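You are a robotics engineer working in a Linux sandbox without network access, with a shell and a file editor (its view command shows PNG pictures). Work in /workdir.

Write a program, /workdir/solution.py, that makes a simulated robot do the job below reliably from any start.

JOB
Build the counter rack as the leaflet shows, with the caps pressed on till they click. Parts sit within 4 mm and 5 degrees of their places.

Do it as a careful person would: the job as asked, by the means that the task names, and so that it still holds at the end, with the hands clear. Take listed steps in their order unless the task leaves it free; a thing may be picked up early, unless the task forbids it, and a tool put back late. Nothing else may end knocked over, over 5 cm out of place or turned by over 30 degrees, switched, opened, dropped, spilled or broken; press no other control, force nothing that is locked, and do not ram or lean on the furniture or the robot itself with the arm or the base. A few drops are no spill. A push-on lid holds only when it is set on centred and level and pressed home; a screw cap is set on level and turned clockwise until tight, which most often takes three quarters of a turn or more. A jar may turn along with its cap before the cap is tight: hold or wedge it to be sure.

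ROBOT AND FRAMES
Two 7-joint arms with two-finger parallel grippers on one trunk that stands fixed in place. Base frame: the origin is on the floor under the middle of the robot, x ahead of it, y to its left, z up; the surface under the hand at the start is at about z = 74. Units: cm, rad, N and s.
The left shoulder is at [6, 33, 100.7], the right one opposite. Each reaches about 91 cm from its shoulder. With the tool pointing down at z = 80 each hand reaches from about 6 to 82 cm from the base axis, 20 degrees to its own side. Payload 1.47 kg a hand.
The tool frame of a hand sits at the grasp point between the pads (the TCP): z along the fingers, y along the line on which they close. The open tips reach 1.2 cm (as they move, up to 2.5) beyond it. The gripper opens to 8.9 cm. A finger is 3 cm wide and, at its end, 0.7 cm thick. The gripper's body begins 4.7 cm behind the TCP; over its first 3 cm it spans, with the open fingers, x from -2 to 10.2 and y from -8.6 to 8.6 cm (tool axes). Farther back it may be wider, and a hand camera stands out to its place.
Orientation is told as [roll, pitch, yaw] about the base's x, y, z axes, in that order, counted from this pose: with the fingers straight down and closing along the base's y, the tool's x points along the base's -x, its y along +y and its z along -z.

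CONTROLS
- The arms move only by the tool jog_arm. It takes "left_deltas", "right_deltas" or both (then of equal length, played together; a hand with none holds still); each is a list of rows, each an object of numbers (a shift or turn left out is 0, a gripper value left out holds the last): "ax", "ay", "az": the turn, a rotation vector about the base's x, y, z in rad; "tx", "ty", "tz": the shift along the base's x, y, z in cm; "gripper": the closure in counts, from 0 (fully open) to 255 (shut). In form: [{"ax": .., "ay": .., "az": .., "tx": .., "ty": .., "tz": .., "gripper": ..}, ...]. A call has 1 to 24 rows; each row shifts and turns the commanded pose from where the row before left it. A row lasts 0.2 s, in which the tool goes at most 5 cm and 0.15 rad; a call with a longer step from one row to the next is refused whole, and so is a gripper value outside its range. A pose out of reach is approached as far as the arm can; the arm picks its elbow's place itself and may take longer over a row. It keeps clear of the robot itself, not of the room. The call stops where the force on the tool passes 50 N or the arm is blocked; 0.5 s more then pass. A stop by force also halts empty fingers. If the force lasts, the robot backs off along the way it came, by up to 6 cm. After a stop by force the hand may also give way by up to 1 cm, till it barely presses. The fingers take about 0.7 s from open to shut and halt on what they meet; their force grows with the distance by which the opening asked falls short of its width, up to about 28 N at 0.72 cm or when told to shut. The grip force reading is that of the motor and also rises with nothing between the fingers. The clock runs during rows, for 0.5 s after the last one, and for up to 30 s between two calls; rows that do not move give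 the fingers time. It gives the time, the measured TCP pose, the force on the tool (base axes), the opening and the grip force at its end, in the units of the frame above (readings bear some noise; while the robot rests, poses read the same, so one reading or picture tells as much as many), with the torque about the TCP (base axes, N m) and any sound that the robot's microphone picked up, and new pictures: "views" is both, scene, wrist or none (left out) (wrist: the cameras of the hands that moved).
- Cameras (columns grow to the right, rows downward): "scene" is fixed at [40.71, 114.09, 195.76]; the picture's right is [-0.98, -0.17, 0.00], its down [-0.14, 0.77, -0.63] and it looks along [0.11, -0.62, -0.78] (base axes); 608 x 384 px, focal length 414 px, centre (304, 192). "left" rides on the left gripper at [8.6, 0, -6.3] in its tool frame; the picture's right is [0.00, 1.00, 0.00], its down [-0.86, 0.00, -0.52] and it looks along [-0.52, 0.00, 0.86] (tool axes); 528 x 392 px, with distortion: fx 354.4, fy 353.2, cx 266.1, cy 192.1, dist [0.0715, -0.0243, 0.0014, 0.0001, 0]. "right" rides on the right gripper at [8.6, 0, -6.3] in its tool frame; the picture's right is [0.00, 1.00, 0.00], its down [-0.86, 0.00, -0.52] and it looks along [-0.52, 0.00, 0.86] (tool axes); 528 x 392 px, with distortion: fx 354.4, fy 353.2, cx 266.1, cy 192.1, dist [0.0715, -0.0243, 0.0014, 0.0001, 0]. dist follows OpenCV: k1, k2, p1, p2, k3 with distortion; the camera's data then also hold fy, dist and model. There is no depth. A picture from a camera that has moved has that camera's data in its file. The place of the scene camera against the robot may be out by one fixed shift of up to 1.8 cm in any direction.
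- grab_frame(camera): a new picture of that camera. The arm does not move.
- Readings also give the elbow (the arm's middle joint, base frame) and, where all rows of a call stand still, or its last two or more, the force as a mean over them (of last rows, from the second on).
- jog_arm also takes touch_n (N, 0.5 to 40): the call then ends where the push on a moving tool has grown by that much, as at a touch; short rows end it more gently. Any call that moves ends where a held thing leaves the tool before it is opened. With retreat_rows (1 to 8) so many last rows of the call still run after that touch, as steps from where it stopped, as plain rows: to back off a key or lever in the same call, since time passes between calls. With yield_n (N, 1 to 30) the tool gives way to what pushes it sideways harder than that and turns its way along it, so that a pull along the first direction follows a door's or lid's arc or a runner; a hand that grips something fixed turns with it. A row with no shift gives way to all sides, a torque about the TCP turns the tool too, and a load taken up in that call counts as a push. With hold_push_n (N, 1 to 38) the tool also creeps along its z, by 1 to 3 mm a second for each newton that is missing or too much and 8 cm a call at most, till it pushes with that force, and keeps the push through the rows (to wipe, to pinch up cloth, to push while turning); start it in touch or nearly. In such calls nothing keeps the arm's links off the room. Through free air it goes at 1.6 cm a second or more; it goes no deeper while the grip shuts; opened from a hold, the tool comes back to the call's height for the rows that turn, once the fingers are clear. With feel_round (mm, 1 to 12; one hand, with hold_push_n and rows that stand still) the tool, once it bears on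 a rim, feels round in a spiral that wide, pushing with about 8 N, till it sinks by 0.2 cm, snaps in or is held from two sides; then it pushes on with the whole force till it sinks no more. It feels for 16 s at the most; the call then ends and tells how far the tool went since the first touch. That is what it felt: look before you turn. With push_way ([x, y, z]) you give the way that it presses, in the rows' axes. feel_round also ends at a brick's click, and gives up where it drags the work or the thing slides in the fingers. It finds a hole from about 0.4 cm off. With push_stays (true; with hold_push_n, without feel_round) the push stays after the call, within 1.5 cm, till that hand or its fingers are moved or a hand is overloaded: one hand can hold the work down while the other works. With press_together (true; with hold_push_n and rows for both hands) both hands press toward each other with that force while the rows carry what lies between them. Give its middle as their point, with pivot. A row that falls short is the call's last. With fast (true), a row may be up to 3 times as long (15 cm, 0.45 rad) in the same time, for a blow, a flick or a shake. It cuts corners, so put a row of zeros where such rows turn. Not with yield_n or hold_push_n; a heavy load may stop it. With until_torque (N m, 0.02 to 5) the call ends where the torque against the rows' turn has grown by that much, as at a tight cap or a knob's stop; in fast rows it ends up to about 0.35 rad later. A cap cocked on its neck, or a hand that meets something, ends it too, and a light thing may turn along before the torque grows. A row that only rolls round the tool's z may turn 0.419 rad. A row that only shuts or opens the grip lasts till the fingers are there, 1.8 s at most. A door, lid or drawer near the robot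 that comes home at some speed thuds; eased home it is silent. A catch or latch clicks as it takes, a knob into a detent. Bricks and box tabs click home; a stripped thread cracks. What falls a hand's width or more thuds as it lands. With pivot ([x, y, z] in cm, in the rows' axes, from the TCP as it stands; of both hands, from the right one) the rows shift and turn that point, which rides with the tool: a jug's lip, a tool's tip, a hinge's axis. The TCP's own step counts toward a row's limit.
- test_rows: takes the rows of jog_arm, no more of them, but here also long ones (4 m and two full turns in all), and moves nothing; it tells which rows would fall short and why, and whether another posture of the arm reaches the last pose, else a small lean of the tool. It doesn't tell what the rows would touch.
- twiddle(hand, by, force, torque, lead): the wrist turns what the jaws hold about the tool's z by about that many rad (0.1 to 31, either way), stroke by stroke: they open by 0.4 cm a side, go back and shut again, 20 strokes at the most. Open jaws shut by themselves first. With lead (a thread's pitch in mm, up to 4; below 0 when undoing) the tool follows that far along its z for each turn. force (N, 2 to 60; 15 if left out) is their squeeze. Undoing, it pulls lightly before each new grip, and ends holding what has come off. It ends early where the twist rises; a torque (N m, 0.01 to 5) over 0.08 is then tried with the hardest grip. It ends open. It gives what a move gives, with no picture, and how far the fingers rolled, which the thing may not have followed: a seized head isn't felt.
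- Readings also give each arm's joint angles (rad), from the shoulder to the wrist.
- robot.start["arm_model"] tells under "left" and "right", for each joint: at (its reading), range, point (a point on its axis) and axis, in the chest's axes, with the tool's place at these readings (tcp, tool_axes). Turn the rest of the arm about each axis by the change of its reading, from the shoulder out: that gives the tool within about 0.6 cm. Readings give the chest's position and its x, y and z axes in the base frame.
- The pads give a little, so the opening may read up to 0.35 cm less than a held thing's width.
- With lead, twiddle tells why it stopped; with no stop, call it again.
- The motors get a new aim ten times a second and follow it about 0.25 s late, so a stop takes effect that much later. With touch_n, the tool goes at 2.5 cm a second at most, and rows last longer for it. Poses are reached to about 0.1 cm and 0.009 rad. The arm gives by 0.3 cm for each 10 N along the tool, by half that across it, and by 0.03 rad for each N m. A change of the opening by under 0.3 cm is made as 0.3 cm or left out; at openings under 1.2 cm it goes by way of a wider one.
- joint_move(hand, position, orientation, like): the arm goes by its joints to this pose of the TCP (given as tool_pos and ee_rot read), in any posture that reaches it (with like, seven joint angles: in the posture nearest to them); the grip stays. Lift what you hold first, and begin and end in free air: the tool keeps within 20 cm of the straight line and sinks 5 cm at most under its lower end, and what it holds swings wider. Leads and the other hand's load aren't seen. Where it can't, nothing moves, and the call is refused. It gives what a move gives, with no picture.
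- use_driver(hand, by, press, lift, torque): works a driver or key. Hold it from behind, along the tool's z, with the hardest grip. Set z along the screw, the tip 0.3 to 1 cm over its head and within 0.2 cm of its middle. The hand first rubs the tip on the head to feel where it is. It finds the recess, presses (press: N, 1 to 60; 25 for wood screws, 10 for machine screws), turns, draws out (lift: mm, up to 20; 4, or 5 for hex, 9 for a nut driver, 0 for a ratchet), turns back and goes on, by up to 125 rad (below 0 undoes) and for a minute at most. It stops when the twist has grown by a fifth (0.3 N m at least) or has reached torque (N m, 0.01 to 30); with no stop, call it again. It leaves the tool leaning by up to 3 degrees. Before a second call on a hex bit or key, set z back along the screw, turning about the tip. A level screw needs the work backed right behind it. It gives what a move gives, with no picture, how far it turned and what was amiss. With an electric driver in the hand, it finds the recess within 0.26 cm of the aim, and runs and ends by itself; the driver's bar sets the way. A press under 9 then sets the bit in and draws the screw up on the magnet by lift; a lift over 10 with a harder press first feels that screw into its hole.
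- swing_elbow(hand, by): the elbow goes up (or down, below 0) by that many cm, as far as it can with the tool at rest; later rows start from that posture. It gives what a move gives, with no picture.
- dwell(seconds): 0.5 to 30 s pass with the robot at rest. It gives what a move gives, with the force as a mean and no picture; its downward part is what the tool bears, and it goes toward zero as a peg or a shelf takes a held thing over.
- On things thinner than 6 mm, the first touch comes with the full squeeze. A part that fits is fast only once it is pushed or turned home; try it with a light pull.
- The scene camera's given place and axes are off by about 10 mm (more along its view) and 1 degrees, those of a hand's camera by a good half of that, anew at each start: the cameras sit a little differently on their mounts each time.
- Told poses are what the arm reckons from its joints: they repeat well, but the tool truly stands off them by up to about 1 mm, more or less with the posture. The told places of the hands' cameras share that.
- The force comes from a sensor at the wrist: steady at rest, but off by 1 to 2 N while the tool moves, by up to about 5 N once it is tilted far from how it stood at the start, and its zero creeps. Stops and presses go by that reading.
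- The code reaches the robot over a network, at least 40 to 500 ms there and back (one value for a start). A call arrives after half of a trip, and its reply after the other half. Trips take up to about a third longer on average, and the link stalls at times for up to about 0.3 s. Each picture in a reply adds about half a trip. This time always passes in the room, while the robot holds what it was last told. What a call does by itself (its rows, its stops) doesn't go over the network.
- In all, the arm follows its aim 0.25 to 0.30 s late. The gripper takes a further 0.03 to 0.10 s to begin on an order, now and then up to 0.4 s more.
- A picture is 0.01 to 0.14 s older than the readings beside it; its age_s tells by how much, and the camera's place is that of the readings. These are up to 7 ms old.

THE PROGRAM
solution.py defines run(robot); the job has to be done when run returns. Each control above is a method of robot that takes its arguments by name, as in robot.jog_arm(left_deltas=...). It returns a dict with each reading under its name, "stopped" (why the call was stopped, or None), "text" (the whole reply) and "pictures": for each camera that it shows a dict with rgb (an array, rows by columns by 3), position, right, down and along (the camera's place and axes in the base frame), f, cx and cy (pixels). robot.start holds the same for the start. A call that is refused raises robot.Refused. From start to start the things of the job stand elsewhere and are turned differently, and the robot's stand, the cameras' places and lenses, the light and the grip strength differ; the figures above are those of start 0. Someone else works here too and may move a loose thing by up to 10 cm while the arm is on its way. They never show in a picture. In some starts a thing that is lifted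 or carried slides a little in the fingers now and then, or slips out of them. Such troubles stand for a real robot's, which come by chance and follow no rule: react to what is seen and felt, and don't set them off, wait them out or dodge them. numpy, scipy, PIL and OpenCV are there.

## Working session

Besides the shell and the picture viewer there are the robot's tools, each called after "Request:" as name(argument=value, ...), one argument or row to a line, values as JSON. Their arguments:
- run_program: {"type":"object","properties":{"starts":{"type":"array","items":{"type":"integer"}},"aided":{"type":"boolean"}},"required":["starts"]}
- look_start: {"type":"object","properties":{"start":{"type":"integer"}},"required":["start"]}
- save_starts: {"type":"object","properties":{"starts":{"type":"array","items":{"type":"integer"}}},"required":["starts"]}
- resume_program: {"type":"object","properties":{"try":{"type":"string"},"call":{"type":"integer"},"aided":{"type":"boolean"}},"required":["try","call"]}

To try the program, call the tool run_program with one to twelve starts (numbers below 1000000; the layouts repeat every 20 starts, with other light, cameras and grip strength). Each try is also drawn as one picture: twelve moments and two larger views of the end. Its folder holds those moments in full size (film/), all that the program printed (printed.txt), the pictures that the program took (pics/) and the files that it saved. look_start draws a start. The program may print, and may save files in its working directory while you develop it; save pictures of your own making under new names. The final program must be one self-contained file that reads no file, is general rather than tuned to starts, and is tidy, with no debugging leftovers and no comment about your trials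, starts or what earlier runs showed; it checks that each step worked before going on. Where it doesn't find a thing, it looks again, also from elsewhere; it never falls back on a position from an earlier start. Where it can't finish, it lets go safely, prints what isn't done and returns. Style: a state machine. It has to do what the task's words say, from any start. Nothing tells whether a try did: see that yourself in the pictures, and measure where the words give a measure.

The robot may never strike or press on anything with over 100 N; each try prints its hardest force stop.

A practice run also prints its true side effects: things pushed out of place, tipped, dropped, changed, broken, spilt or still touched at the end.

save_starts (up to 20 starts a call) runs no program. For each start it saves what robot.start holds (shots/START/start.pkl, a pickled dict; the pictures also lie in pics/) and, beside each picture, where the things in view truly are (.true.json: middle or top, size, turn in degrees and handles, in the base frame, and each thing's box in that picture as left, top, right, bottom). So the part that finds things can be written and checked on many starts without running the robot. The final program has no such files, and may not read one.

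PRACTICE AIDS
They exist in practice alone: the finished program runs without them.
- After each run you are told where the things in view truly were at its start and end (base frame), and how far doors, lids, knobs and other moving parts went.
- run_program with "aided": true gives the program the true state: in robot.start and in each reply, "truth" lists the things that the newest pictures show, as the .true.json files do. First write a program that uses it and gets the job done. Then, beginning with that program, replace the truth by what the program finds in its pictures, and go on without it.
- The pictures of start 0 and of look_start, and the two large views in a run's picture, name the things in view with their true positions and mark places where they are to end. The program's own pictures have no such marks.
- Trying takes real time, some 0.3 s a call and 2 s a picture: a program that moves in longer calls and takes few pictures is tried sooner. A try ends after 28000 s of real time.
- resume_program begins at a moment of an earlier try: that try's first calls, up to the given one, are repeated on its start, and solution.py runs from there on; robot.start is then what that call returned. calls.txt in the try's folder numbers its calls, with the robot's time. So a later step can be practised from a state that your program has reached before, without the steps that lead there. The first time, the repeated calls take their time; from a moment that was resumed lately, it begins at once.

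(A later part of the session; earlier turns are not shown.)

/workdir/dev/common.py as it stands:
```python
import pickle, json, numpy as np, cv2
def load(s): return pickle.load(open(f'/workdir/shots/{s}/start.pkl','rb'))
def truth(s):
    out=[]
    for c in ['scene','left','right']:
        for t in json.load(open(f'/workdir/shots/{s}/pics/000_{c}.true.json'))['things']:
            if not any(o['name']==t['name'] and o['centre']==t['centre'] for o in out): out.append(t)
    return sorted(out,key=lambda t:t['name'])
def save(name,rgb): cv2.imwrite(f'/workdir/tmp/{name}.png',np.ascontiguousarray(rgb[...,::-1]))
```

View /workdir/tmp/a.png

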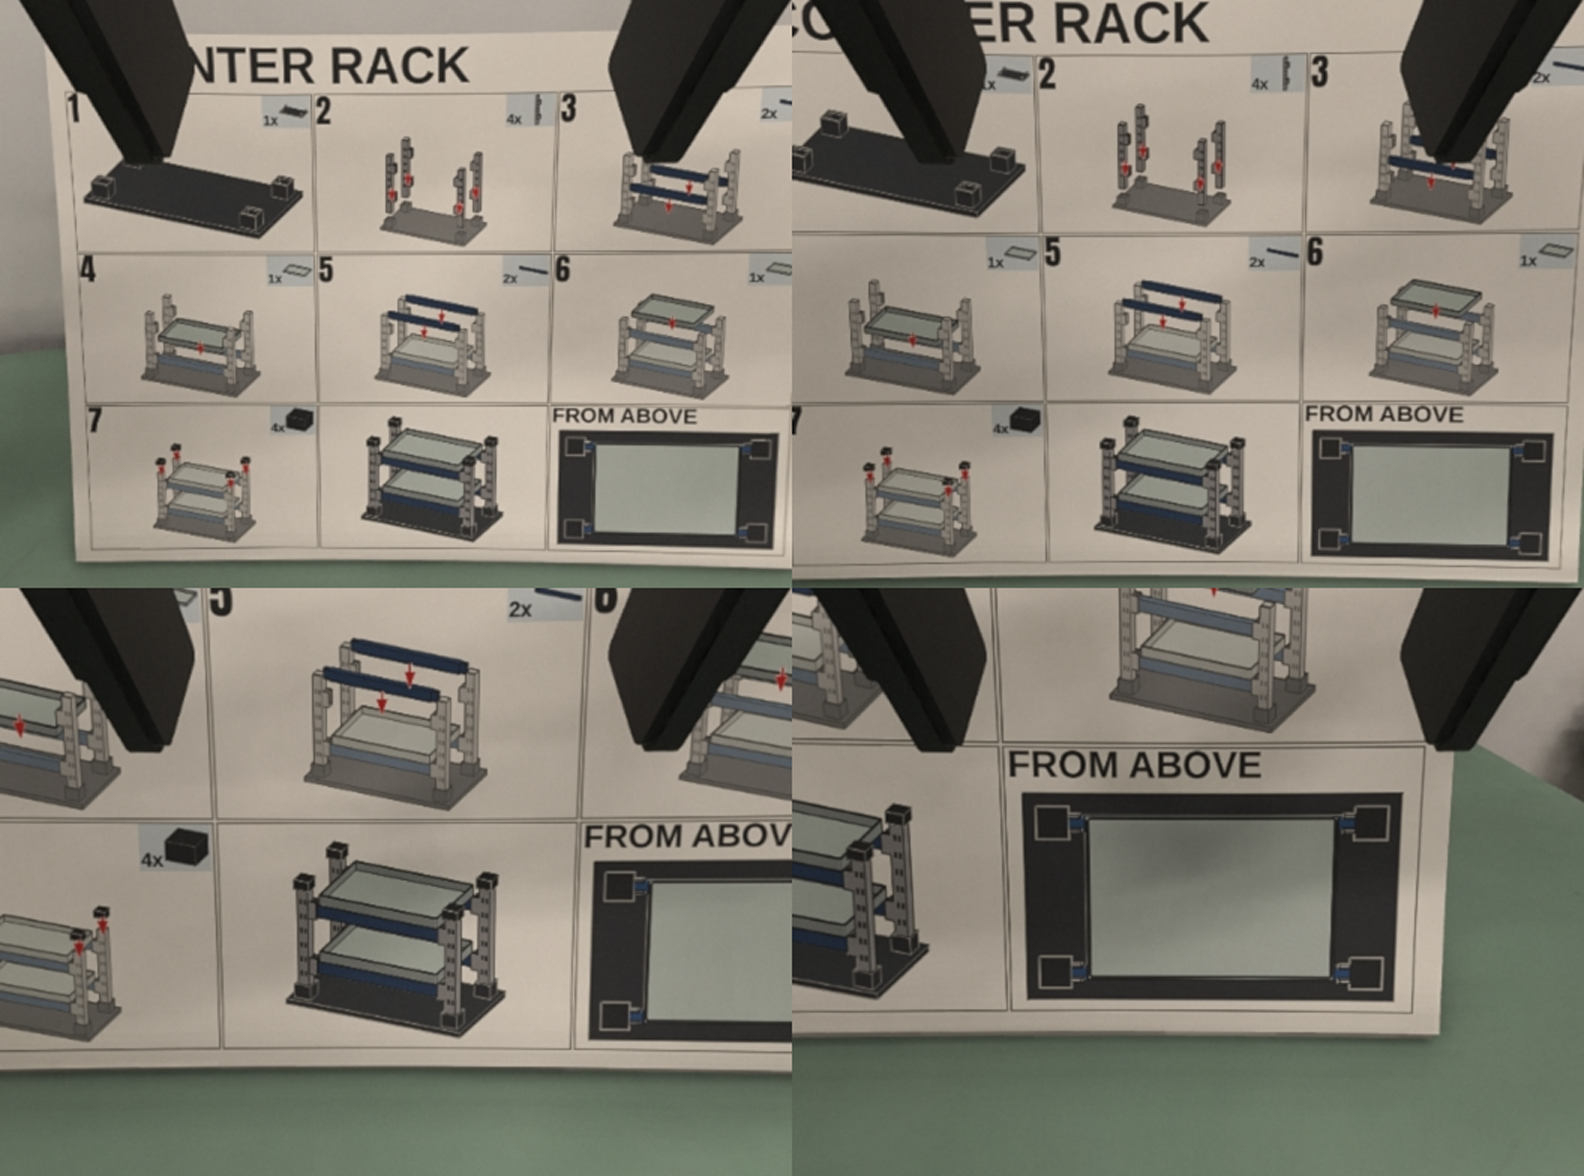

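View /workdir/tmp/b.png

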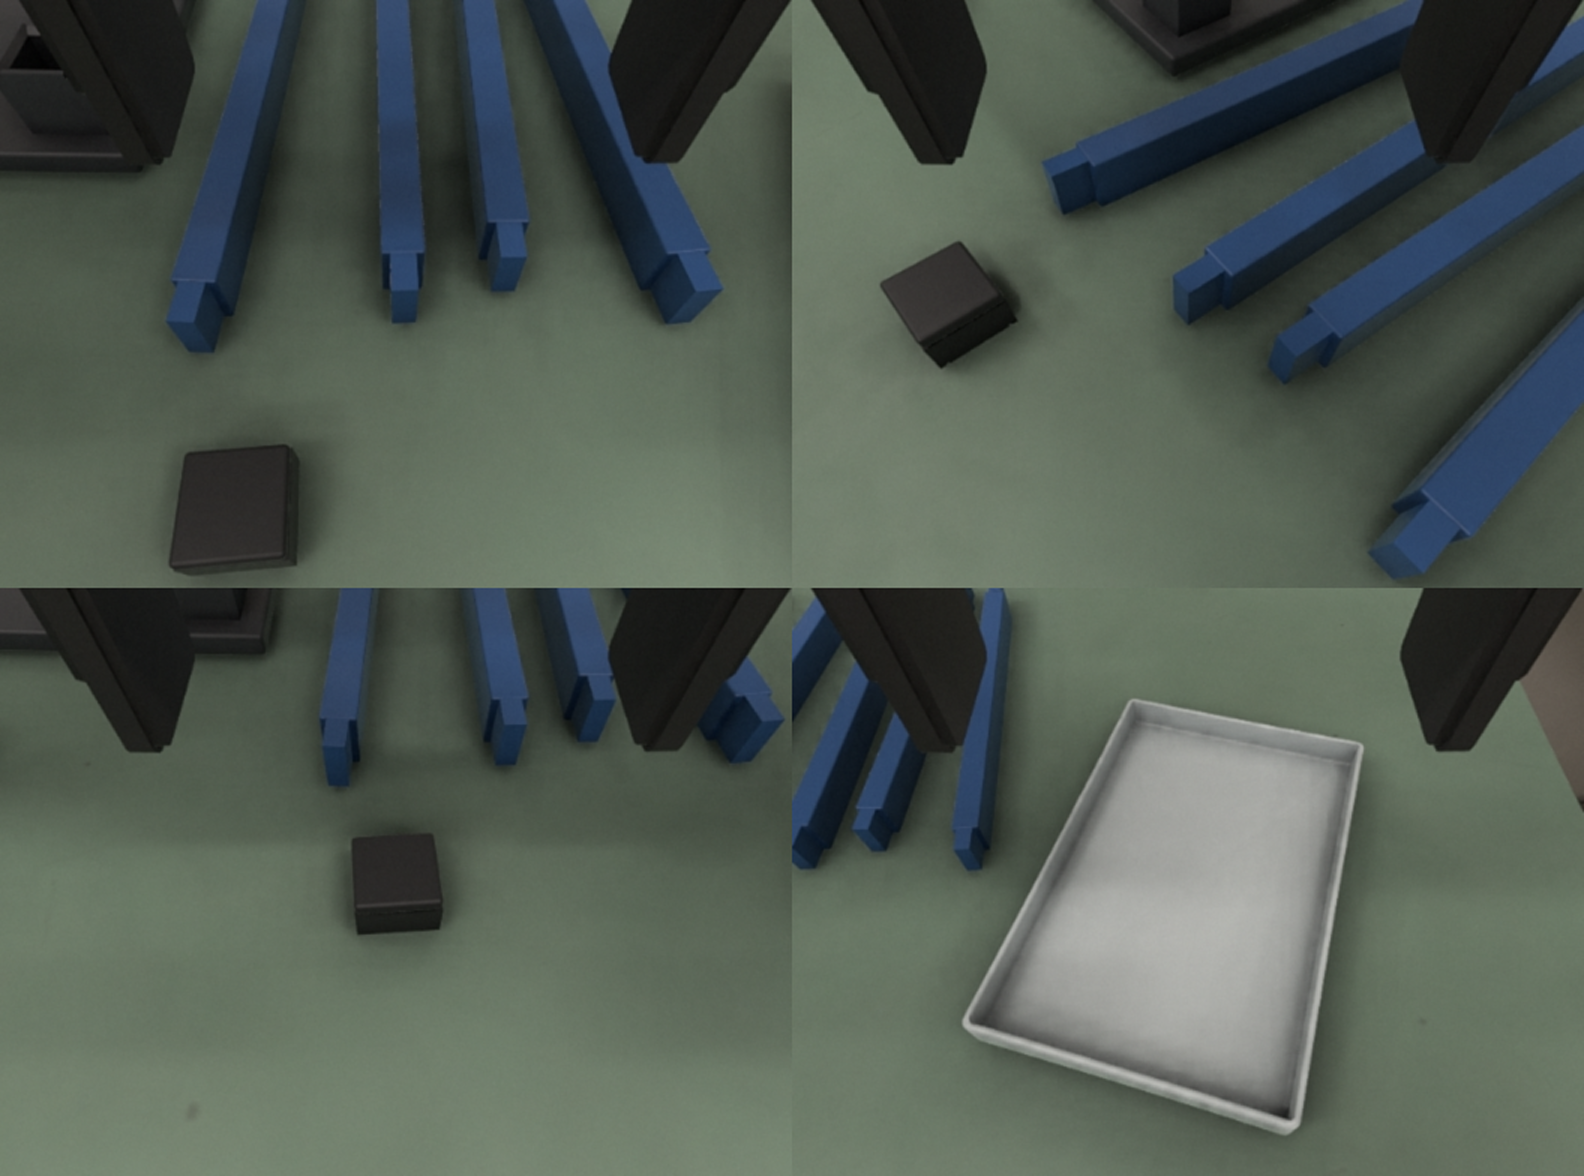

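View /workdir/tmp/c.png

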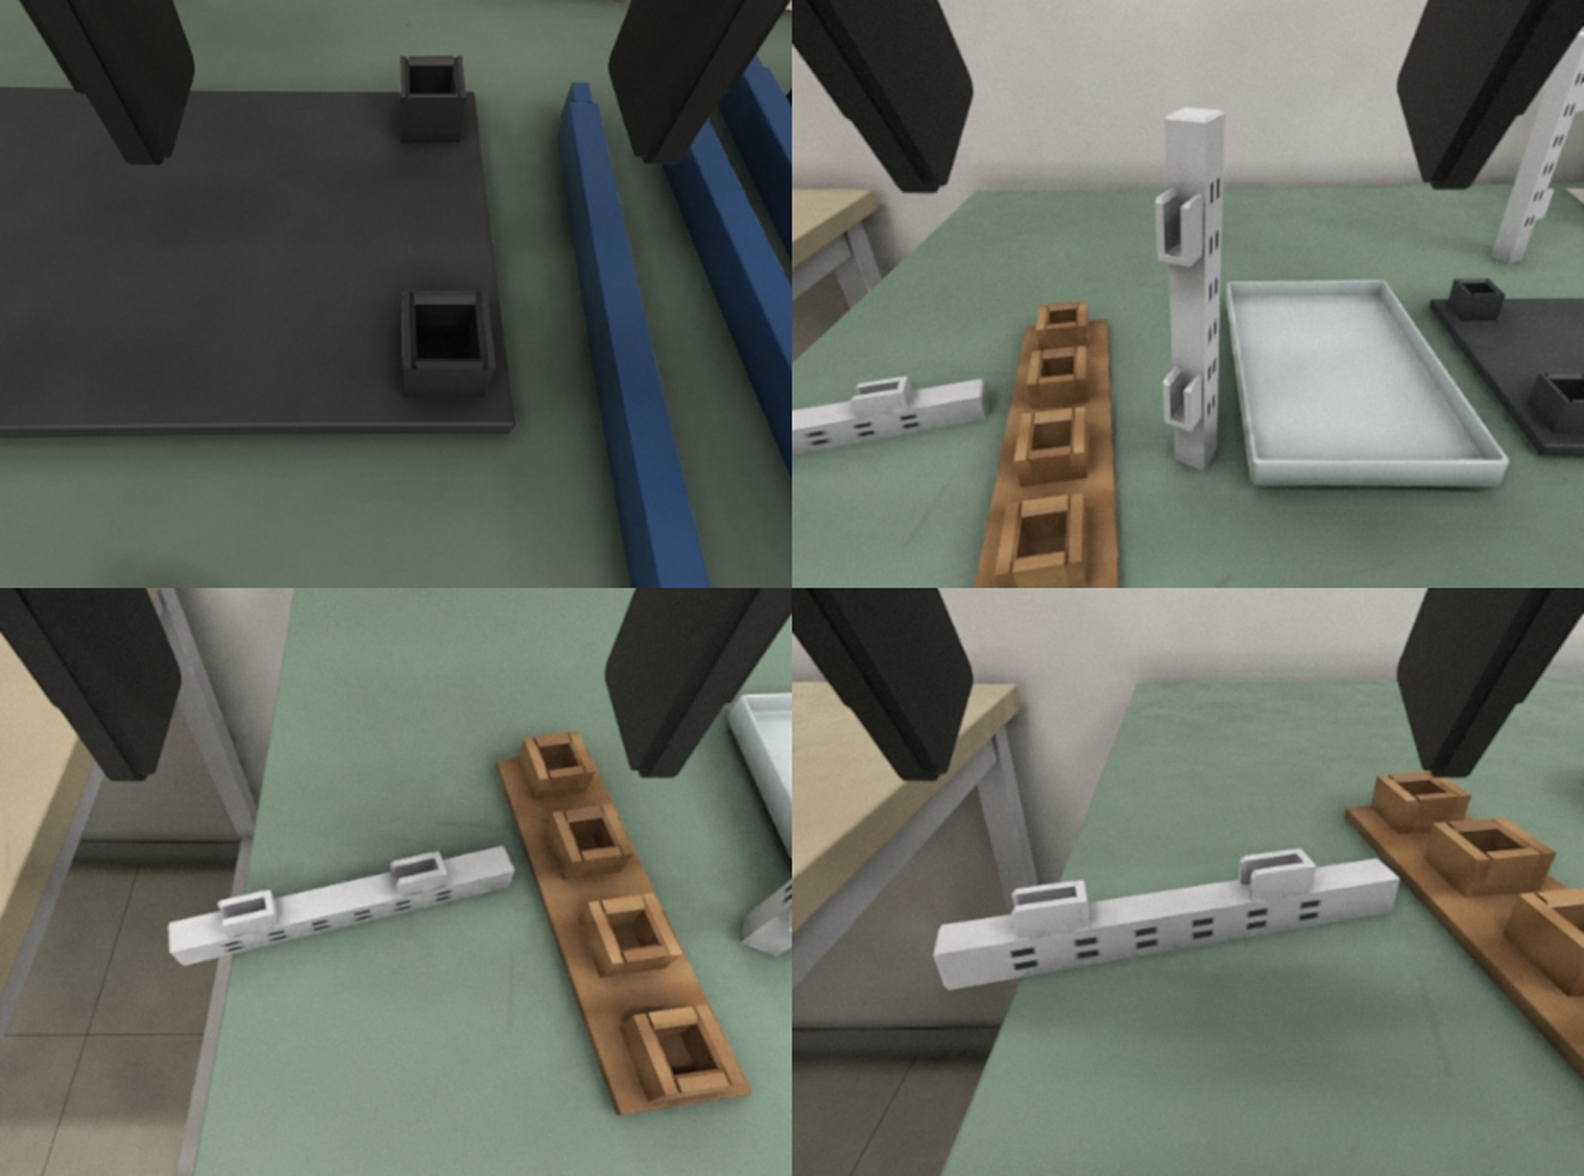

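```bash
cd /workdir; mkdir -p dev/src; cat > dev/src/00_head.py <<'E'
"""Builds the counter rack: uprights, lower beams, lower deck, upper beams, upper deck, caps.

Lengths are in cm, angles in rad and poses are 4 x 4 matrices in the robot's base frame.
"""
import itertools
import math
from collections import namedtuple

import cv2
import numpy as np
from scipy.spatial.transform import Rotation
E
cat > dev/src/10_geometry.py <<'E'
# --------------------------------------------------------------------------------------
# Geometry
# --------------------------------------------------------------------------------------

X, Y, Z = np.eye(3)
DEG = math.pi / 180
TOOL_DOWN = np.diag([-1.0, 1.0, -1.0])


def norm(v):
    return np.sqrt(dot(v, v))


def dot(a, b):
    return np.einsum("...i,...i->...", a, b)


def cross(a, b):
    return np.stack([a[..., 1] * b[..., 2] - a[..., 2] * b[..., 1],
                     a[..., 2] * b[..., 0] - a[..., 0] * b[..., 2],
                     a[..., 0] * b[..., 1] - a[..., 1] * b[..., 0]], -1)


def unit(v):
    v = np.asarray(v, float)
    return v / np.maximum(norm(v), 1e-12)[..., None]


def wrap(angle):
    return (angle + math.pi) % (2 * math.pi) - math.pi


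def turn(vector):
    """Rotation matrix of a rotation vector."""
    return Rotation.from_rotvec(vector).as_matrix()


def turn_vector(matrix):
    return Rotation.from_matrix(matrix).as_rotvec()


def pose(position=(0, 0, 0), rotation=np.eye(3)):
    position, rotation = np.asarray(position, float), np.asarray(rotation, float)
    out = np.zeros(np.broadcast_shapes(position.shape[:-1], rotation.shape[:-2]) + (4, 4))
    out[..., :3, :3], out[..., :3, 3], out[..., 3, 3] = rotation, position, 1
    return out


def inverse(frame):
    back = np.swapaxes(frame[..., :3, :3], -1, -2)
    return pose(-(back @ frame[..., :3, 3:])[..., 0], back)


def apply(frame, points):
    return np.asarray(points, float) @ frame[:3, :3].T + frame[:3, 3]


def shifted(frame, shift):
    out = frame.copy()
    out[..., :3, 3] += shift
    return out


def turned(frame, vector, centre):
    """The frame after a turn about a point, both given in the base frame."""
    rotation = turn(vector)
    return pose(centre - rotation @ centre, rotation) @ frame


def difference(a, b):
    """Shift and rotation vector that take frame a to frame b."""
    return b[..., :3, 3] - a[..., :3, 3], turn_vector(b[..., :3, :3] @ np.swapaxes(a[..., :3, :3], -1, -2))


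def between(a, b, share):
    shift, spin = difference(a, b)
    return pose(a[:3, 3] + share * shift, turn(share * spin) @ a[:3, :3])


def axes_from(approach, closing):
    """Tool rotation with z along the approach and y along the closing line."""
    approach, closing = np.broadcast_arrays(unit(approach), unit(closing))
    return np.stack([cross(closing, approach), closing, approach], -1)


def heading(angle):
    return np.stack([np.cos(angle), np.sin(angle), np.zeros_like(angle, float)], -1)


def yaw_of(vector):
    return np.arctan2(vector[..., 1], vector[..., 0])
E
cat > dev/src/20_kinematics.py <<'E'
# --------------------------------------------------------------------------------------
# Arm kinematics
# --------------------------------------------------------------------------------------

def signed_angle(a, b, axis):
    return np.arctan2(dot(cross(a, b), axis), dot(a, b))


class Kinematics:
    """Forward and closed-form inverse kinematics of one arm, from the robot's own arm model."""

    def __init__(self, model, chest):
        self.zero = np.array(model["at"])
        self.low, self.high = np.array(model["range"]).T
        self.points = apply(chest, model["point"])
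        self.axes = unit(np.array(model["axis"]) @ chest[:3, :3].T)
        tool_axes = Rotation.from_matrix(np.array(model["tool_axes"]).T).as_matrix()
        self.tool = chest @ pose(model["tcp"], tool_axes)
        self.skews = np.array([np.cross(np.eye(3), axis) for axis in self.axes])
        self.shoulder, elbow, wrist = self.points[[0, 3, 4]]
        self.upper, self.fore = norm(elbow - self.shoulder), norm(wrist - elbow)
        self.upper_lean = signed_angle(elbow - self.shoulder, self.axes[2], self.axes[3])
        self.fore_lean = signed_angle(wrist - elbow, self.axes[4], self.axes[3])
        self.bend = np.sign(signed_angle(elbow - self.shoulder, wrist - elbow, self.axes[3]))
        self.wrist_in_tool = apply(inverse(self.tool), wrist)
        self.axes_in_tool = self.axes[5:] @ self.tool[:3, :3]
        self.offset = self.zero - self.angles_between(self.axes, self.tool[:3, 1])

    @staticmethod
    def angles_between(axes, closing):
        """Each joint's angle, up to a constant, from the axes on either side of it."""
        before = np.concatenate([np.broadcast_to(X, axes[..., :1, :].shape), axes[..., :-1, :]], -2)
        after = np.concatenate([axes[..., 1:, :], closing[..., None, :]], -2)
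        return signed_angle(before, after, axes)

    def frames(self, joints):
        """Points on the seven axes, the axes and the tool pose for each row of joint angles."""
        change = np.atleast_2d(joints) - self.zero
        count = len(change)
        sines, versines = np.sin(change)[..., None, None], 1 - np.cos(change)[..., None, None]
        steps = np.eye(3) + sines * self.skews + versines * (self.skews @ self.skews)
        points, axes = np.empty((count, 7, 3)), np.empty((count, 7, 3))
        rotation, point = np.broadcast_to(np.eye(3), (count, 3, 3)), self.points[0]
        links = np.diff(np.vstack([self.points, self.tool[:3, 3]]), axis=0)
        for k in range(7):
            rotation = rotation @ steps[:, k]
            points[:, k], axes[:, k] = point, rotation @ self.axes[k]
            point = point + rotation @ links[k]
        return points, axes, pose(point, rotation @ self.tool[:3, :3])

    def forward(self, joints):
        return self.frames(joints)[2][0]

    def solve(self, tools, samples=60, margin=0.12):
        """All postures for the tool poses, sampled over the last joint: (pose index, joints)."""
        tools = tools.reshape(-1, 4, 4)
        last = np.linspace(self.low[6] + margin, self.high[6] - margin, samples)
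        back = turn(np.outer(self.zero[6] - last, self.axes_in_tool[1]))
        rotations = tools[:, :3, :3]
        spans = (np.einsum("nij,kj->nki", rotations, back @ self.wrist_in_tool)
                 + (tools[:, :3, 3] - self.shoulder)[:, None])
        lengths = norm(spans)
        index, sample = np.nonzero((lengths < self.upper + self.fore - 0.02) & (lengths > 15))
        length = lengths[index, sample]
        line = spans[index, sample] / length[:, None]
        axis6 = np.einsum("nij,nj->ni", rotations[index], (back @ self.axes_in_tool[0])[sample])
        spread = self.upper ** 2 - self.fore ** 2
        upper = self.upper_lean - self.bend * np.arccos((length ** 2 + spread) / (2 * length * self.upper))
        fore = self.fore_lean + self.bend * np.arccos((length ** 2 - spread) / (2 * length * self.fore))
        along = dot(axis6, line)
        share = -along / (np.tan(fore) * np.sqrt(np.maximum(1 - along ** 2, 1e-9)))
        keep = np.tile(np.nonzero(np.abs(share) < 1)[0], 4)
        index, line, axis6, upper, fore, share = (v[keep] for v in (index, line, axis6, upper, fore, share))
        swivel, flip = np.repeat([[1, 1], [1, -1], [-1, 1], [-1, -1]], len(keep) // 4, 0).T
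        across = unit(axis6 - along[keep, None] * line)
        side = share[:, None] * across + (swivel * np.sqrt(1 - share ** 2))[:, None] * cross(line, across)
        axes = np.empty((len(keep), 7, 3))
        axes[:, 0] = self.axes[0]
        axes[:, 2] = np.cos(upper)[:, None] * line + np.sin(upper)[:, None] * side
        axes[:, 1] = flip[:, None] * unit(cross(axes[:, 0], axes[:, 2]))
        axes[:, 3] = cross(line, side)
        axes[:, 4] = np.cos(fore)[:, None] * line + np.sin(fore)[:, None] * side
        axes[:, 5] = axis6
        axes[:, 6] = rotations[index] @ self.axes_in_tool[1]
        middle = (self.low + self.high) / 2
        joints = middle + wrap(self.angles_between(axes, rotations[index, :, 1]) + self.offset - middle)
        good = self.slack(joints) > margin - 1e-3
        return index[good], joints[good]

    def slack(self, joints):
        """Distance to the nearest joint limit."""
        return np.minimum(joints - self.low, self.high - joints).min(-1)

    def jacobian(self, joints, reach=30.0):
        """Tool poses and Jacobians, with shifts counted in units of the given reach."""
        points, axes, tools = self.frames(joints)
        linear = cross(axes, tools[:, None, :3, 3] - points) / reach
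        return tools, np.concatenate([linear, axes], -1).transpose(0, 2, 1)

    def follow(self, joints, tools, rounds=3, reach=30.0):
        """The nearest postures that reach the tool poses, and by how much each falls short."""
        joints = np.array(joints, float, ndmin=2)
        for k in range(rounds + 1):
            now, jacobian = self.jacobian(joints, reach)
            shift, spin = difference(now, tools)
            error = np.concatenate([shift / reach, spin], -1)
            if k == rounds:
                return joints, norm(error) * reach
            transposed = jacobian.transpose(0, 2, 1)
            step = (transposed @ np.linalg.solve(jacobian @ transposed + 2e-4 * np.eye(6), error[..., None]))[..., 0]
            joints = joints + step / np.maximum(1, np.abs(step).max(-1, keepdims=True) / 0.4)
E
cat > dev/build.py <<'E'
import glob,sys
def source(upto=None):
    fs=sorted(glob.glob('/workdir/dev/src/*.py'))
    if upto: fs=[f for f in fs if f.split('/')[-1][:2]<=upto]
    return '\n\n\n'.join(open(f).read().strip('\n') for f in fs)+'\n'
if __name__=='__main__':
    extra=''.join('\n\n'+open(f).read() for f in sys.argv[1:])
    s=source()
    open('/workdir/dev/lib.py','w').write(s)
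    open('/workdir/solution.py','w').write(s+extra)
E
python3 dev/build.py; cat > tmp/t1.py <<'E'
import sys,time; sys.path.insert(0,'/workdir/dev')
from common import *; from lib import *
np.set_printoptions(precision=3,suppress=True,linewidth=160)
d=load(0)
chest=pose(d['chest position'],np.array(d['chest axes']).T)
for h in ['left','right']:
    K=Kinematics(d['arm_model'][h],chest)
    print(K.upper,K.fore,K.upper_lean,K.fore_lean,K.bend,K.wrist_in_tool,K.offset)
    rng=np.random.default_rng(0)
    q=rng.uniform(K.low+.3,K.high-.3,(1000,7)); T=K.frames(q)[2]
    t=time.time(); i,s=K.solve(T); print(time.time()-t,len(i),len(set(i)))
    t=time.time(); e=difference(K.frames(s)[2],T[i]); print(time.time()-t,np.percentile(norm(e[0]),[50,99,100]),norm(e[1]).max())
print(K.forward([2.505, -0.579, -2.051, 1.414, -0.649, 1.185, -2.663]))
E
python3 tmp/t1.py; pip list 2>/dev/null | head -40; which gcc cc g++
```

```text
29.761658229955003 35.106430312566104 2.9641549451867086 -2.919003326622897 1.0 [  6.831   3.34  -24.68 ] [ 1.571  0.     0.     0.     0.     0.    -3.142]
0.36559462547302246 75137 998
0.49279141426086426 [0.003 0.006 0.008] 9.624610408056148e-05
29.76417658652341 35.115122793730514 -0.17727628867572684 0.22274363135545816 1.0 [  5.717  -5.018 -24.684] [-1.571 -0.    -0.    -0.     0.     0.    -3.142]
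0.200514554977417 75141 998
0.4964449405670166 [0.005 0.01  0.013] 0.00026801580545000604
[[ -0.956   0.      0.294  70.037]
 [ -0.001   1.     -0.002 -24.993]
 [ -0.294  -0.002  -0.956 104.939]
 [  0.      0.      0.      1.   ]]which: no gcc in (/usr/local/sbin:/usr/local/bin:/usr/sbin:/usr/bin:/sbin:/bin)
which: no cc in (/usr/local/sbin:/usr/local/bin:/usr/sbin:/usr/bin:/sbin:/bin)
which: no g++ in (/usr/local/sbin:/usr/local/bin:/usr/sbin:/usr/bin:/sbin:/bin)
```

```bash
cd /workdir; cat > dev/exp_base.py <<'E'
import pickle,time
np.set_printoptions(precision=3,suppress=True,linewidth=160)
CAM=np.array([8.6,0,-6.3]); AL=np.array([-0.5175,0,0.8557])
class B:
    def __init__(s,robot):
        s.r=robot; s.last=d=robot.start; s.rec=[]
        chest=pose(d['chest position'],np.array(d['chest axes']).T)
        s.K={h:Kinematics(d['arm_model'][h],chest) for h in ['left','right']}
    def q(s,h): return np.array(s.last[h+'_joint angles'])
    def T(s,h): return pose(s.last[h+'_tool_pos'],Rotation.from_euler('xyz',s.last[h+'_ee_rot']).as_matrix()@TOOL_DOWN)
    def jm(s,h,T,q=None):
        K=s.K[h]
        if q is None:
            i,Q=K.solve(T,240,0.2)
            if not len(Q): print('no ik',T[:3,3]); return False
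            P=K.frames(Q)[0]
            c=np.abs(Q-s.q(h))@np.array([1,1,1,1,1,1,.3])-0.15*P[:,3,2]-0.1*P[:,4,2]
            q=Q[np.argmin(c)]
        t0=s.last['t']; t1=time.time()
        try: s.last=s.r.joint_move(hand=h,position=[float(v) for v in T[:3,3]],orientation=[float(v) for v in Rotation.from_matrix(T[:3,:3]@TOOL_DOWN).as_euler('xyz')],like=[float(v) for v in q])
        except s.r.Refused as e: print('refused',e,s.q(h),q); return False
        e=difference(T,s.T(h))
        print('jm',h,T[:3,3],'err',e[0],round(norm(e[1]),3),'dq',s.q(h)-q,'dt %.1f real %.1f'%(s.last['t']-t0,time.time()-t1),s.last['stopped'])
        return True
    def go(s,h,T,grip=None,step=4.5,**kw):
        d,w=difference(s.T(h),T)
        n=max(1,int(np.ceil(max(norm(d)/step,norm(w)/0.14))))
        row={k:float(v/n) for k,v in zip(['tx','ty','tz','ax','ay','az'],[*d,*w])}
        if grip is not None: row['gripper']=grip
        rows=[row]*n; q0=s.q(h)
        while rows:
            c,rows=rows[:24],rows[24:]
            s.last=s.r.jog_arm(**{h+'_deltas':c},**kw)
            if s.last['stopped']: break
        e=difference(T,s.T(h))
        print('go',h,T[:3,3],'err',e[0],round(norm(e[1]),3),'F',s.last[h+'_contact_force'],s.last[h+'_torque'],'q-pred',s.q(h)-s.K[h].follow(q0,s.T(h)[None],8)[0][0],s.last['stopped'])
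    def grip(s,h,c):
        s.last=s.r.jog_arm(**{h+'_deltas':[dict(gripper=c)]})
        print('grip',c,s.last[h+'_opening'],s.last[h+'_finger_force'])
    def snap(s,h,tag=''):
        t=time.time(); r=s.r.grab_frame(camera=h)
        s.rec.append(dict(h=h,tag=tag,pic=r['pictures'][h],truth=r.get('truth'),state={k:v for k,v in s.last.items() if k not in('pictures','truth','text')}))
    def viewpose(s,target,yaw,pitch,dist,roll=0):
        """camera looks along heading yaw, pitch below horizontal"""
        al=heading(yaw)*math.cos(pitch)-Z*math.sin(pitch); rt=turn(al*roll)@heading(yaw-math.pi/2)
        Rc=np.stack([rt,cross(al,rt),al],1); M=np.stack([Y,cross(AL,Y),AL],1)
        R=Rc@M.T
        return pose(np.array(target)-al*dist-R@CAM,R)
    def view(s,h,target,yaw,pitch,dist,roll=0,tag=''):
        if s.jm(h,s.viewpose(target,yaw*DEG,pitch*DEG,dist,roll*DEG)): s.snap(h,tag)
    def dump(s): pickle.dump(s.rec,open('rec.pkl','wb'))
E
cat > tmp/e.py <<'E'
def run(robot):
    b=B(robot)
    b.jm('left',pose([35,45,115],TOOL_DOWN))
    S=[59.5,-23.5,77]
    for yaw,pitch,dist,roll in [(0,90,30,0),(90,90,30,0),(-90,90,30,0),(0,60,30,180),(60,60,22,180),(-40,60,22,180),(120,65,22,180),(180,70,22,180),(0,85,19,0),(90,85,19,0),(45,45,20,180)]:
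        b.view('right',S,yaw,pitch,dist,roll,'plinth')
    for yaw,pitch,dist,roll in [(0,75,45,0),(40,70,40,0),(30,60,40,180),(100,70,40,180)]:
        b.view('right',[66,-10,75],yaw,pitch,dist,roll,'plinth')
    for yaw,pitch,dist,roll in [(0,80,18,0),(90,60,18,180),(-90,60,18,180),(0,45,18,180)]:
        b.view('right',[53,-41,75],yaw,pitch,dist,roll,'beam')
    b.jm('right',pose([40,-40,110],TOOL_DOWN))
    # look at the left hand
    b.jm('left',pose([52,0,105],turn(Z*-math.pi/2)@TOOL_DOWN))
    b.view('right',[52,0,115],90,20,42,0,'hand')
    b.snap('scene','hand')
    for a in [0,90,180]:
        b.jm('left',pose([52,0,105],turn(Z*a*DEG)@TOOL_DOWN)); b.snap('right','hand'); b.snap('scene','hand')
    b.jm('left',pose([52,0,105],turn(Z*90*DEG)@TOOL_DOWN))
    for c in [64,128,192,255]:
        b.grip('left',c); b.snap('right','hand'); b.snap('left','fingers')
    b.dump()
E
python3 dev/build.py dev/exp_base.py tmp/e.py
```

```text
(no output)
```

Request:
run_program(
  starts=[7],
  aided=true,
)

```text
start 7: the program ran to its end; ended at 121 s after 66 calls; force stops 0; side effects: none; picture: runs/004_start7/film.png
truly, at the start (base frame, cm): rack upright middle [71.9, 44.2, 84.7], turned 122.0 degrees; rack beam middle [64.6, -29.4, 75.1], turned 4.0 degrees; rack upright middle [52.1, 39.9, 84.7], turned 90.0 degrees; rack beam middle [68.0, -34.9, 75.1], turned -8.0 degrees; rack upright middle [57.0, 27.4, 84.7], turned 96.0 degrees; rack beam middle [63.5, -40.9, 75.1], turned 1.0 degrees; rack upright middle [92.5, 29.2, 84.7], turned 138.0 degrees; rack beam middle [64.3, -44.7, 75.1], turned 1.0 degrees; rack deck middle [60.9, 15.8, 75.4], turned -4.0 degrees; rack deck middle [61.4, -60.5, 75.4], turned -118.0 degrees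; upright cap middle [85.2, -3.7, 74.9], turned 122.0 degrees; upright cap middle [52.9, -5.8, 74.9], turned 24.0 degrees; upright cap middle [35.8, -17.1, 74.9], turned 37.0 degrees; upright cap middle [50.5, -22.1, 74.9], turned 157.0 degrees; upright holder middle [65.5, 33.0, 75.5], turned -90.0 degrees; rack plinth middle [66.0, -10.0, 75.9], turned -90.0 degrees
truly, at the end (base frame, cm): rack upright middle [71.9, 44.2, 84.7], turned 122.0 degrees; rack beam middle [64.6, -29.4, 75.1], turned 4.0 degrees; rack upright middle [52.1, 39.9, 84.7], turned 90.0 degrees; rack beam middle [68.0, -34.9, 75.1], turned -8.0 degrees; rack upright middle [57.0, 27.4, 84.7], turned 96.0 degrees; rack beam middle [63.5, -40.9, 75.1], turned 1.0 degrees; rack upright middle [92.5, 29.2, 84.7], turned 138.0 degrees; rack beam middle [64.3, -44.7, 75.1], turned 1.0 degrees; rack deck middle [60.9, 15.8, 75.4], turned -4.0 degrees; rack deck middle [61.4, -60.5, 75.4], turned -118.0 degrees; upright cap middle [52.9, -5.8, 74.9], turned 24.0 degrees; upright cap middle [35.8, -17.1, 74.9], turned 37.0 degrees; upright cap middle [50.5, -22.1, 74.9], turned 157.0 degrees; rack plinth middle [66.0, -10.0, 75.9], turned -90.0 degrees
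 0.043] 0.004 dq [-0.001 -0.004  0.007 -0.003  0.04   0.006 -0.038] dt 2.4 real 2.1 None
jm right [ 59.5   -28.381  85.767] err [-0.01   0.051  0.053] 0.002 dq [ 0.029  0.009 -0.036  0.     0.015  0.012 -0.009] dt 3.6 real 4.0 None
jm right [ 56.47  -26.53   87.081] err [-0.05  -0.04  -0.011] 0.003 dq [ 0.027  0.001 -0.029  0.003  0.011  0.    -0.011] dt 6.2 real 7.3 None
jm right [ 52.941 -10.    107.9  ] err [-0.091 -0.02   0.01 ] 0.005 dq [-0.06  -0.001  0.054  0.006  0.015 -0.015 -0.011] dt 2.8 real 2.7 None
jm right [ 55.148 -19.106 101.938] err [ 0.052 -0.024  0.032] 0.004 dq [-0.003  0.    -0.    -0.002 -0.006  0.003  0.   ] dt 4.2 real 4.6 None
jm right [ 56.015 -15.765 103.167] err [ 0.015  0.005 -0.017] 0.004 dq [-0.014 -0.002  0.016  0.    -0.005 -0.002 -0.   ] dt 6.0 real 6.3 None
jm right [ 67.122 -16.365 104.742] err [0.028 0.045 0.008] 0.004 dq [-0.019  0.002  0.034 -0.014 -0.018  0.007  0.009] dt 2.7 real 3.0 None
jm right [ 47.547 -41.     82.323] err [-0.077  0.    -0.023] 0.003 dq [-0.01   0.001  0.008  0.002  0.001 -0.006 -0.004] dt 3.9 real 3.9 None
jm right [ 53.    -41.53   84.115] err [-0.05   0.02  -0.015] 0.004 dq [ 0.026  0.001 -0.026  0.001  0.01   0.003 -0.004] dt 2.9 real 2.5 None
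jm right [ 53.    -40.47   84.115] err [ 0.    -0.02   0.025] 0.001 dq [-0.042 -0.002  0.043 -0.002 -0.014  0.001  0.01 ] dt 4.8 real 4.6 None
jm right [ 50.129 -41.     83.667] err [-0.019 -0.05  -0.007] 0.002 dq [ 0.178  0.003 -0.179 -0.     0.012 -0.    -0.008] dt 6.5 real 6.2 None
jm right [ 40. -40. 110.] err [ 0.02 -0.01 -0.02] 0.005 dq [-0.01  -0.003  0.005  0.002  0.007 -0.004 -0.007] dt 2.5 real 2.4 None
jm left [ 52.   0. 105.] err [-0.1  -0.11 -0.13] 0.01 dq [ 0.006  0.004 -0.002 -0.004  0.001  0.005 -0.004] dt 1.9 real 2.0 None
jm right [ 52.    -31.621 122.147] err [ 0.02  -0.029 -0.047] 0.004 dq [ 0.045 -0.008 -0.053  0.001  0.01   0.01  -0.001] dt 6.3 real 6.0 None
jm left [ 52.   0. 105.] err [-0.01 -0.01 -0.01] 0.003 dq [-0.053  0.002  0.067  0.003 -0.022 -0.001  0.011] dt 6.9 real 6.2 None
jm left [ 52.   0. 105.] err [0.   0.01 0.05] 0.0 dq [ 0.027 -0.002 -0.033 -0.003  0.01   0.001 -0.006] dt 3.3 real 2.7 None
jm left [ 52.   0. 105.] err [0.   0.03 0.  ] 0.004 dq [ 0.029  0.    -0.037 -0.003  0.015  0.003 -0.009] dt 3.3 real 2.8 None
jm left [ 52.   0. 105.] err [-0.03  0.01  0.01] 0.003 dq [-0.056  0.003  0.073 -0.001 -0.024  0.002  0.014] dt 3.4 real 2.4 None
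grip 64 6.67 0.1
grip 128 4.4 0.0
grip 192 2.2 0.0
grip 255 0.0 22.2
```

```bash
cd /workdir; cat runs/004*/printed.txt | cut -c1-220
```

```text
jm left [ 35.  45. 115.] err [-0.04  0.    0.04] 0.003 dq [-0.024  0.001  0.016  0.002  0.008 -0.002 -0.007] dt 7.0 real 7.9 None
jm right [ 55.401 -23.5    97.159] err [-0.011 -0.04  -0.059] 0.006 dq [-0.042  0.006  0.042 -0.002  0.025  0.004 -0.018] dt 4.2 real 5.2 None
jm right [ 59.5   -27.599  97.159] err [ 0.03  -0.001  0.011] 0.002 dq [-0.017 -0.002  0.018 -0.002 -0.005 -0.001  0.004] dt 4.1 real 4.0 None
jm right [ 59.5   -19.401  97.159] err [-0.01   0.001  0.021] 0.003 dq [ 0.019  0.002 -0.024  0.001  0.009 -0.002 -0.007] dt 5.8 real 6.4 None
jm right [ 52.97  -23.5    96.507] err [-0.01   0.02   0.013] 0.006 dq [ 0.006  0.009 -0.008  0.003  0.007 -0.001 -0.   ] dt 2.7 real 2.8 None
jm right [ 58.235 -25.691  89.579] err [ 0.005 -0.029  0.021] 0.005 dq [-0.012 -0.023  0.022  0.005 -0.025 -0.015  0.014] dt 2.4 real 2.4 None
jm right [ 57.562 -21.874  89.579] err [ 0.008 -0.036 -0.019] 0.004 dq [ 0.009  0.008 -0.013  0.003  0.008  0.002 -0.003] dt 6.3 real 6.6 None
jm right [ 60.212 -24.733  89.752] err [ 0.018 -0.007  0.028] 0.002 dq [-0.01  -0.02   0.019  0.005 -0.025 -0.013  0.014] dt 5.2 real 5.6 None
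jm right [ 59.807 -23.5    89.827] err [-0.007  0.08  -0.017] 0.002 dq [-0.031 -0.031  0.042  0.004 -0.045 -0.016  0.031] dt 2.4 real 2.7 None
jm right [ 54.619 -23.5    85.767] err [-0.019 -0.07   0.043] 0.004 dq [-0.001 -0.004  0.007 -0.003  0.04   0.006 -0.038] dt 2.4 real 2.1 None
jm right [ 59.5   -28.381  85.767] err [-0.01   0.051  0.053] 0.002 dq [ 0.029  0.009 -0.036  0.     0.015  0.012 -0.009] dt 3.6 real 4.0 None
jm right [ 56.47  -26.53   87.081] err [-0.05  -0.04  -0.011] 0.003 dq [ 0.027  0.001 -0.029  0.003  0.011  0.    -0.011] dt 6.2 real 7.3 None
jm right [ 52.941 -10.    107.9  ] err [-0.091 -0.02   0.01 ] 0.005 dq [-0.06  -0.001  0.054  0.006  0.015 -0.015 -0.011] dt 2.8 real 2.7 None
jm right [ 55.148 -19.106 101.938] err [ 0.052 -0.024  0.032] 0.004 dq [-0.003  0.    -0.    -0.002 -0.006  0.003  0.   ] dt 4.2 real 4.6 None
jm right [ 56.015 -15.765 103.167] err [ 0.015  0.005 -0.017] 0.004 dq [-0.014 -0.002  0.016  0.    -0.005 -0.002 -0.   ] dt 6.0 real 6.3 None
jm right [ 67.122 -16.365 104.742] err [0.028 0.045 0.008] 0.004 dq [-0.019  0.002  0.034 -0.014 -0.018  0.007  0.009] dt 2.7 real 3.0 None
jm right [ 47.547 -41.     82.323] err [-0.077  0.    -0.023] 0.003 dq [-0.01   0.001  0.008  0.002  0.001 -0.006 -0.004] dt 3.9 real 3.9 None
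jm right [ 53.    -41.53   84.115] err [-0.05   0.02  -0.015] 0.004 dq [ 0.026  0.001 -0.026  0.001  0.01   0.003 -0.004] dt 2.9 real 2.5 None
jm right [ 53.    -40.47   84.115] err [ 0.    -0.02   0.025] 0.001 dq [-0.042 -0.002  0.043 -0.002 -0.014  0.001  0.01 ] dt 4.8 real 4.6 None
jm right [ 50.129 -41.     83.667] err [-0.019 -0.05  -0.007] 0.002 dq [ 0.178  0.003 -0.179 -0.     0.012 -0.    -0.008] dt 6.5 real 6.2 None
jm right [ 40. -40. 110.] err [ 0.02 -0.01 -0.02] 0.005 dq [-0.01  -0.003  0.005  0.002  0.007 -0.004 -0.007] dt 2.5 real 2.4 None
jm left [ 52.   0. 105.] err [-0.1  -0.11 -0.13] 0.01 dq [ 0.006  0.004 -0.002 -0.004  0.001  0.005 -0.004] dt 1.9 real 2.0 None
jm right [ 52.    -31.621 122.147] err [ 0.02  -0.029 -0.047] 0.004 dq [ 0.045 -0.008 -0.053  0.001  0.01   0.01  -0.001] dt 6.3 real 6.0 None
jm left [ 52.   0. 105.] err [-0.01 -0.01 -0.01] 0.003 dq [-0.053  0.002  0.067  0.003 -0.022 -0.001  0.011] dt 6.9 real 6.2 None
jm left [ 52.   0. 105.] err [0.   0.01 0.05] 0.0 dq [ 0.027 -0.002 -0.033 -0.003  0.01   0.001 -0.006] dt 3.3 real 2.7 None
jm left [ 52.   0. 105.] err [0.   0.03 0.  ] 0.004 dq [ 0.029  0.    -0.037 -0.003  0.015  0.003 -0.009] dt 3.3 real 2.8 None
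jm left [ 52.   0. 105.] err [-0.03  0.01  0.01] 0.003 dq [-0.056  0.003  0.073 -0.001 -0.024  0.002  0.014] dt 3.4 real 2.4 None
grip 64 6.67 0.1
grip 128 4.4 0.0
grip 192 2.2 0.0
grip 255 0.0 22.2
```

```bash
cd /workdir; cat >> dev/common.py <<'E'
def recs(n):
    import glob
    return pickle.load(open(glob.glob(f'/workdir/runs/{n:03d}_*/rec.pkl')[0],'rb'))
def sheet(name,ims,cols=3,k=1.0):
    h=max(i.shape[0] for i in ims); w=max(i.shape[1] for i in ims)
    L=[np.pad(i,((0,h-i.shape[0]),(0,w-i.shape[1]),(0,0))) for i in ims]
    while len(L)%cols: L.append(L[0]*0)
    a=np.vstack([np.hstack(L[i:i+cols]) for i in range(0,len(L),cols)])
    if k!=1: a=cv2.resize(a,None,fx=k,fy=k,interpolation=cv2.INTER_CUBIC if k>1 else cv2.INTER_AREA)
    save(name,a)
E
python3 -c "
import sys; sys.path.insert(0,'dev')
from common import *
R=recs(4)
print([(i,r['tag'],r['h']) for i,r in enumerate(R)])
H=[r['pic']['rgb'] for r in R if r['tag']=='hand' and r['h']=='right']
sheet('a',H[:4]+[H[5],H[7]],3)
"; ps aux --sort=-%cpu | head -5
```

```text
[(0, 'plinth', 'right'), (1, 'plinth', 'right'), (2, 'plinth', 'right'), (3, 'plinth', 'right'), (4, 'plinth', 'right'), (5, 'plinth', 'right'), (6, 'plinth', 'right'), (7, 'plinth', 'right'), (8, 'plinth', 'right'), (9, 'plinth', 'right'), (10, 'plinth', 'right'), (11, 'plinth', 'right'), (12, 'plinth', 'right'), (13, 'plinth', 'right'), (14, 'plinth', 'right'), (15, 'beam', 'right'), (16, 'beam', 'right'), (17, 'beam', 'right'), (18, 'beam', 'right'), (19, 'hand', 'right'), (20, 'hand', 'scene'), (21, 'hand', 'right'), (22, 'hand', 'scene'), (23, 'hand', 'right'), (24, 'hand', 'scene'), (25, 'hand', 'right'), (26, 'hand', 'scene'), (27, 'hand', 'right'), (28, 'fingers', 'left'), (29, 'hand', 'right'), (30, 'fingers', 'left'), (31, 'hand',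 'right'), (32, 'fingers', 'left'), (33, 'hand', 'right'), (34, 'fingers', 'left')]
USER       PID %CPU %MEM    VSZ   RSS TTY      STAT START   TIME COMMAND
root      1080  0.2  0.0      0     0 ?        I    23:42   0:01 [kdamond.0]
root         1  0.1  0.3  65024 12612 ?        S<Ll 22:19   0:11 /process_api --firecracker-init --addr 0.0.0.0:2024 --max-ws-buffer-size 32768 --block-local-connections --log-vsock-port 5002 --control-vsock-port 5001 --listen-vsock-port 2024 --tcp-readiness-only --auth-required
root      1100  0.0  0.0      0     0 ?        I    23:42   0:00 [kworker/1:2-mm_percpu_wq]
```

View /workdir/tmp/a.png

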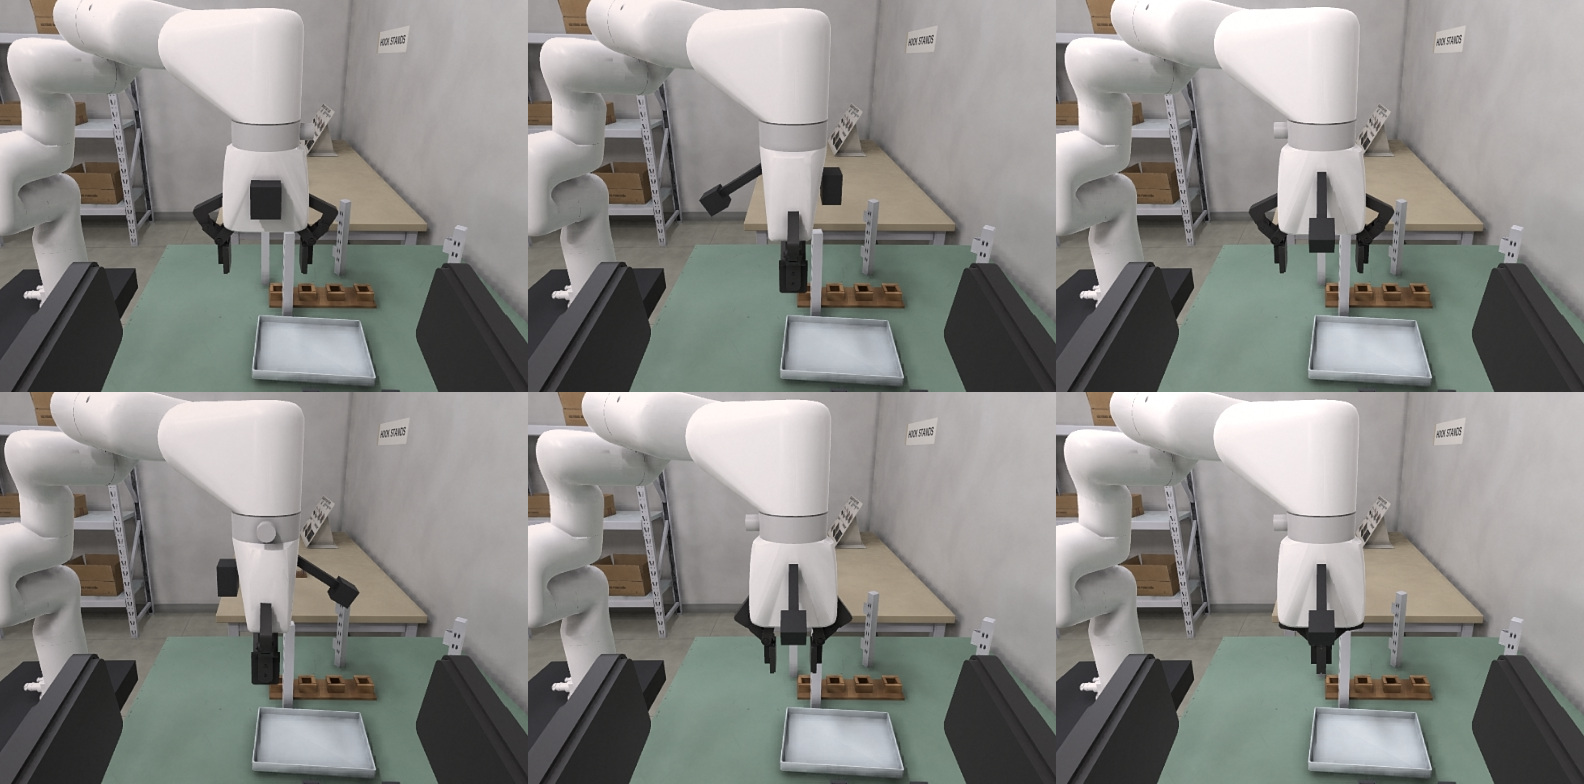

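```bash
cd /workdir; cat > tmp/t2.py <<'E'
import sys,time; sys.path.insert(0,'/workdir/dev')
from common import *; from lib import *
R=recs(4)
def proj(p,P):
    c=(P-p['position'])@np.stack([p['right'],p['down'],p['along']],1)
    x,y=c[...,0]/c[...,2],c[...,1]/c[...,2]; r2=x*x+y*y; k1,k2,p1,p2,k3=p['dist']
    g=1+k1*r2+k2*r2*r2
    return np.stack([p['f']*(x*g+2*p1*x*y+p2*(r2+2*x*x))+p['cx']-.5,p['fy']*(y*g+p1*(r2+2*y*y)+2*p2*x*y)+p['cy']-.5],-1)
out=[]
for i,ax,off in [(21,0,0),(25,0,0),(23,1,0),(29,1,0),(31,1,0),(33,1,0)]:
    r=R[i]; s=r['state']; T=pose(s['left_tool_pos'],Rotation.from_euler('xyz',s['left_ee_rot']).as_matrix()@TOOL_DOWN)
    k=20
    u,v=np.meshgrid(np.arange(-13*k,13*k)/k,np.arange(-31*k,4*k)/k)
    P=np.zeros(u.shape+(3,)); P[...,ax]=u; P[...,2]=v
    uv=proj(r['pic'],apply(T,P)).astype(np.float32)
    im=cv2.remap(r['pic']['rgb'],uv[...,0],uv[...,1],cv2.INTER_CUBIC)
    im=(255*(im/255)**0.6).astype(np.uint8)
    for a in range(-12,13,2):
        x=(a+13)*k; im[::3,x]=(255,0,0) if a else (0,0,255); cv2.putText(im,str(a),(x+1,10),0,.35,(255,0,0))
    for a in range(-30,4,2):
        y=(a+31)*k; im[y,::3]=(255,0,0) if a else (0,0,255); cv2.putText(im,str(a),(0,y-2),0,.35,(255,0,0))
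    out.append(im)
sheet('a',out[:3],3); sheet('b',[o[300:] for o in out[3:]],3)
E
python3 tmp/t2.py
```

```text
(no output)
```

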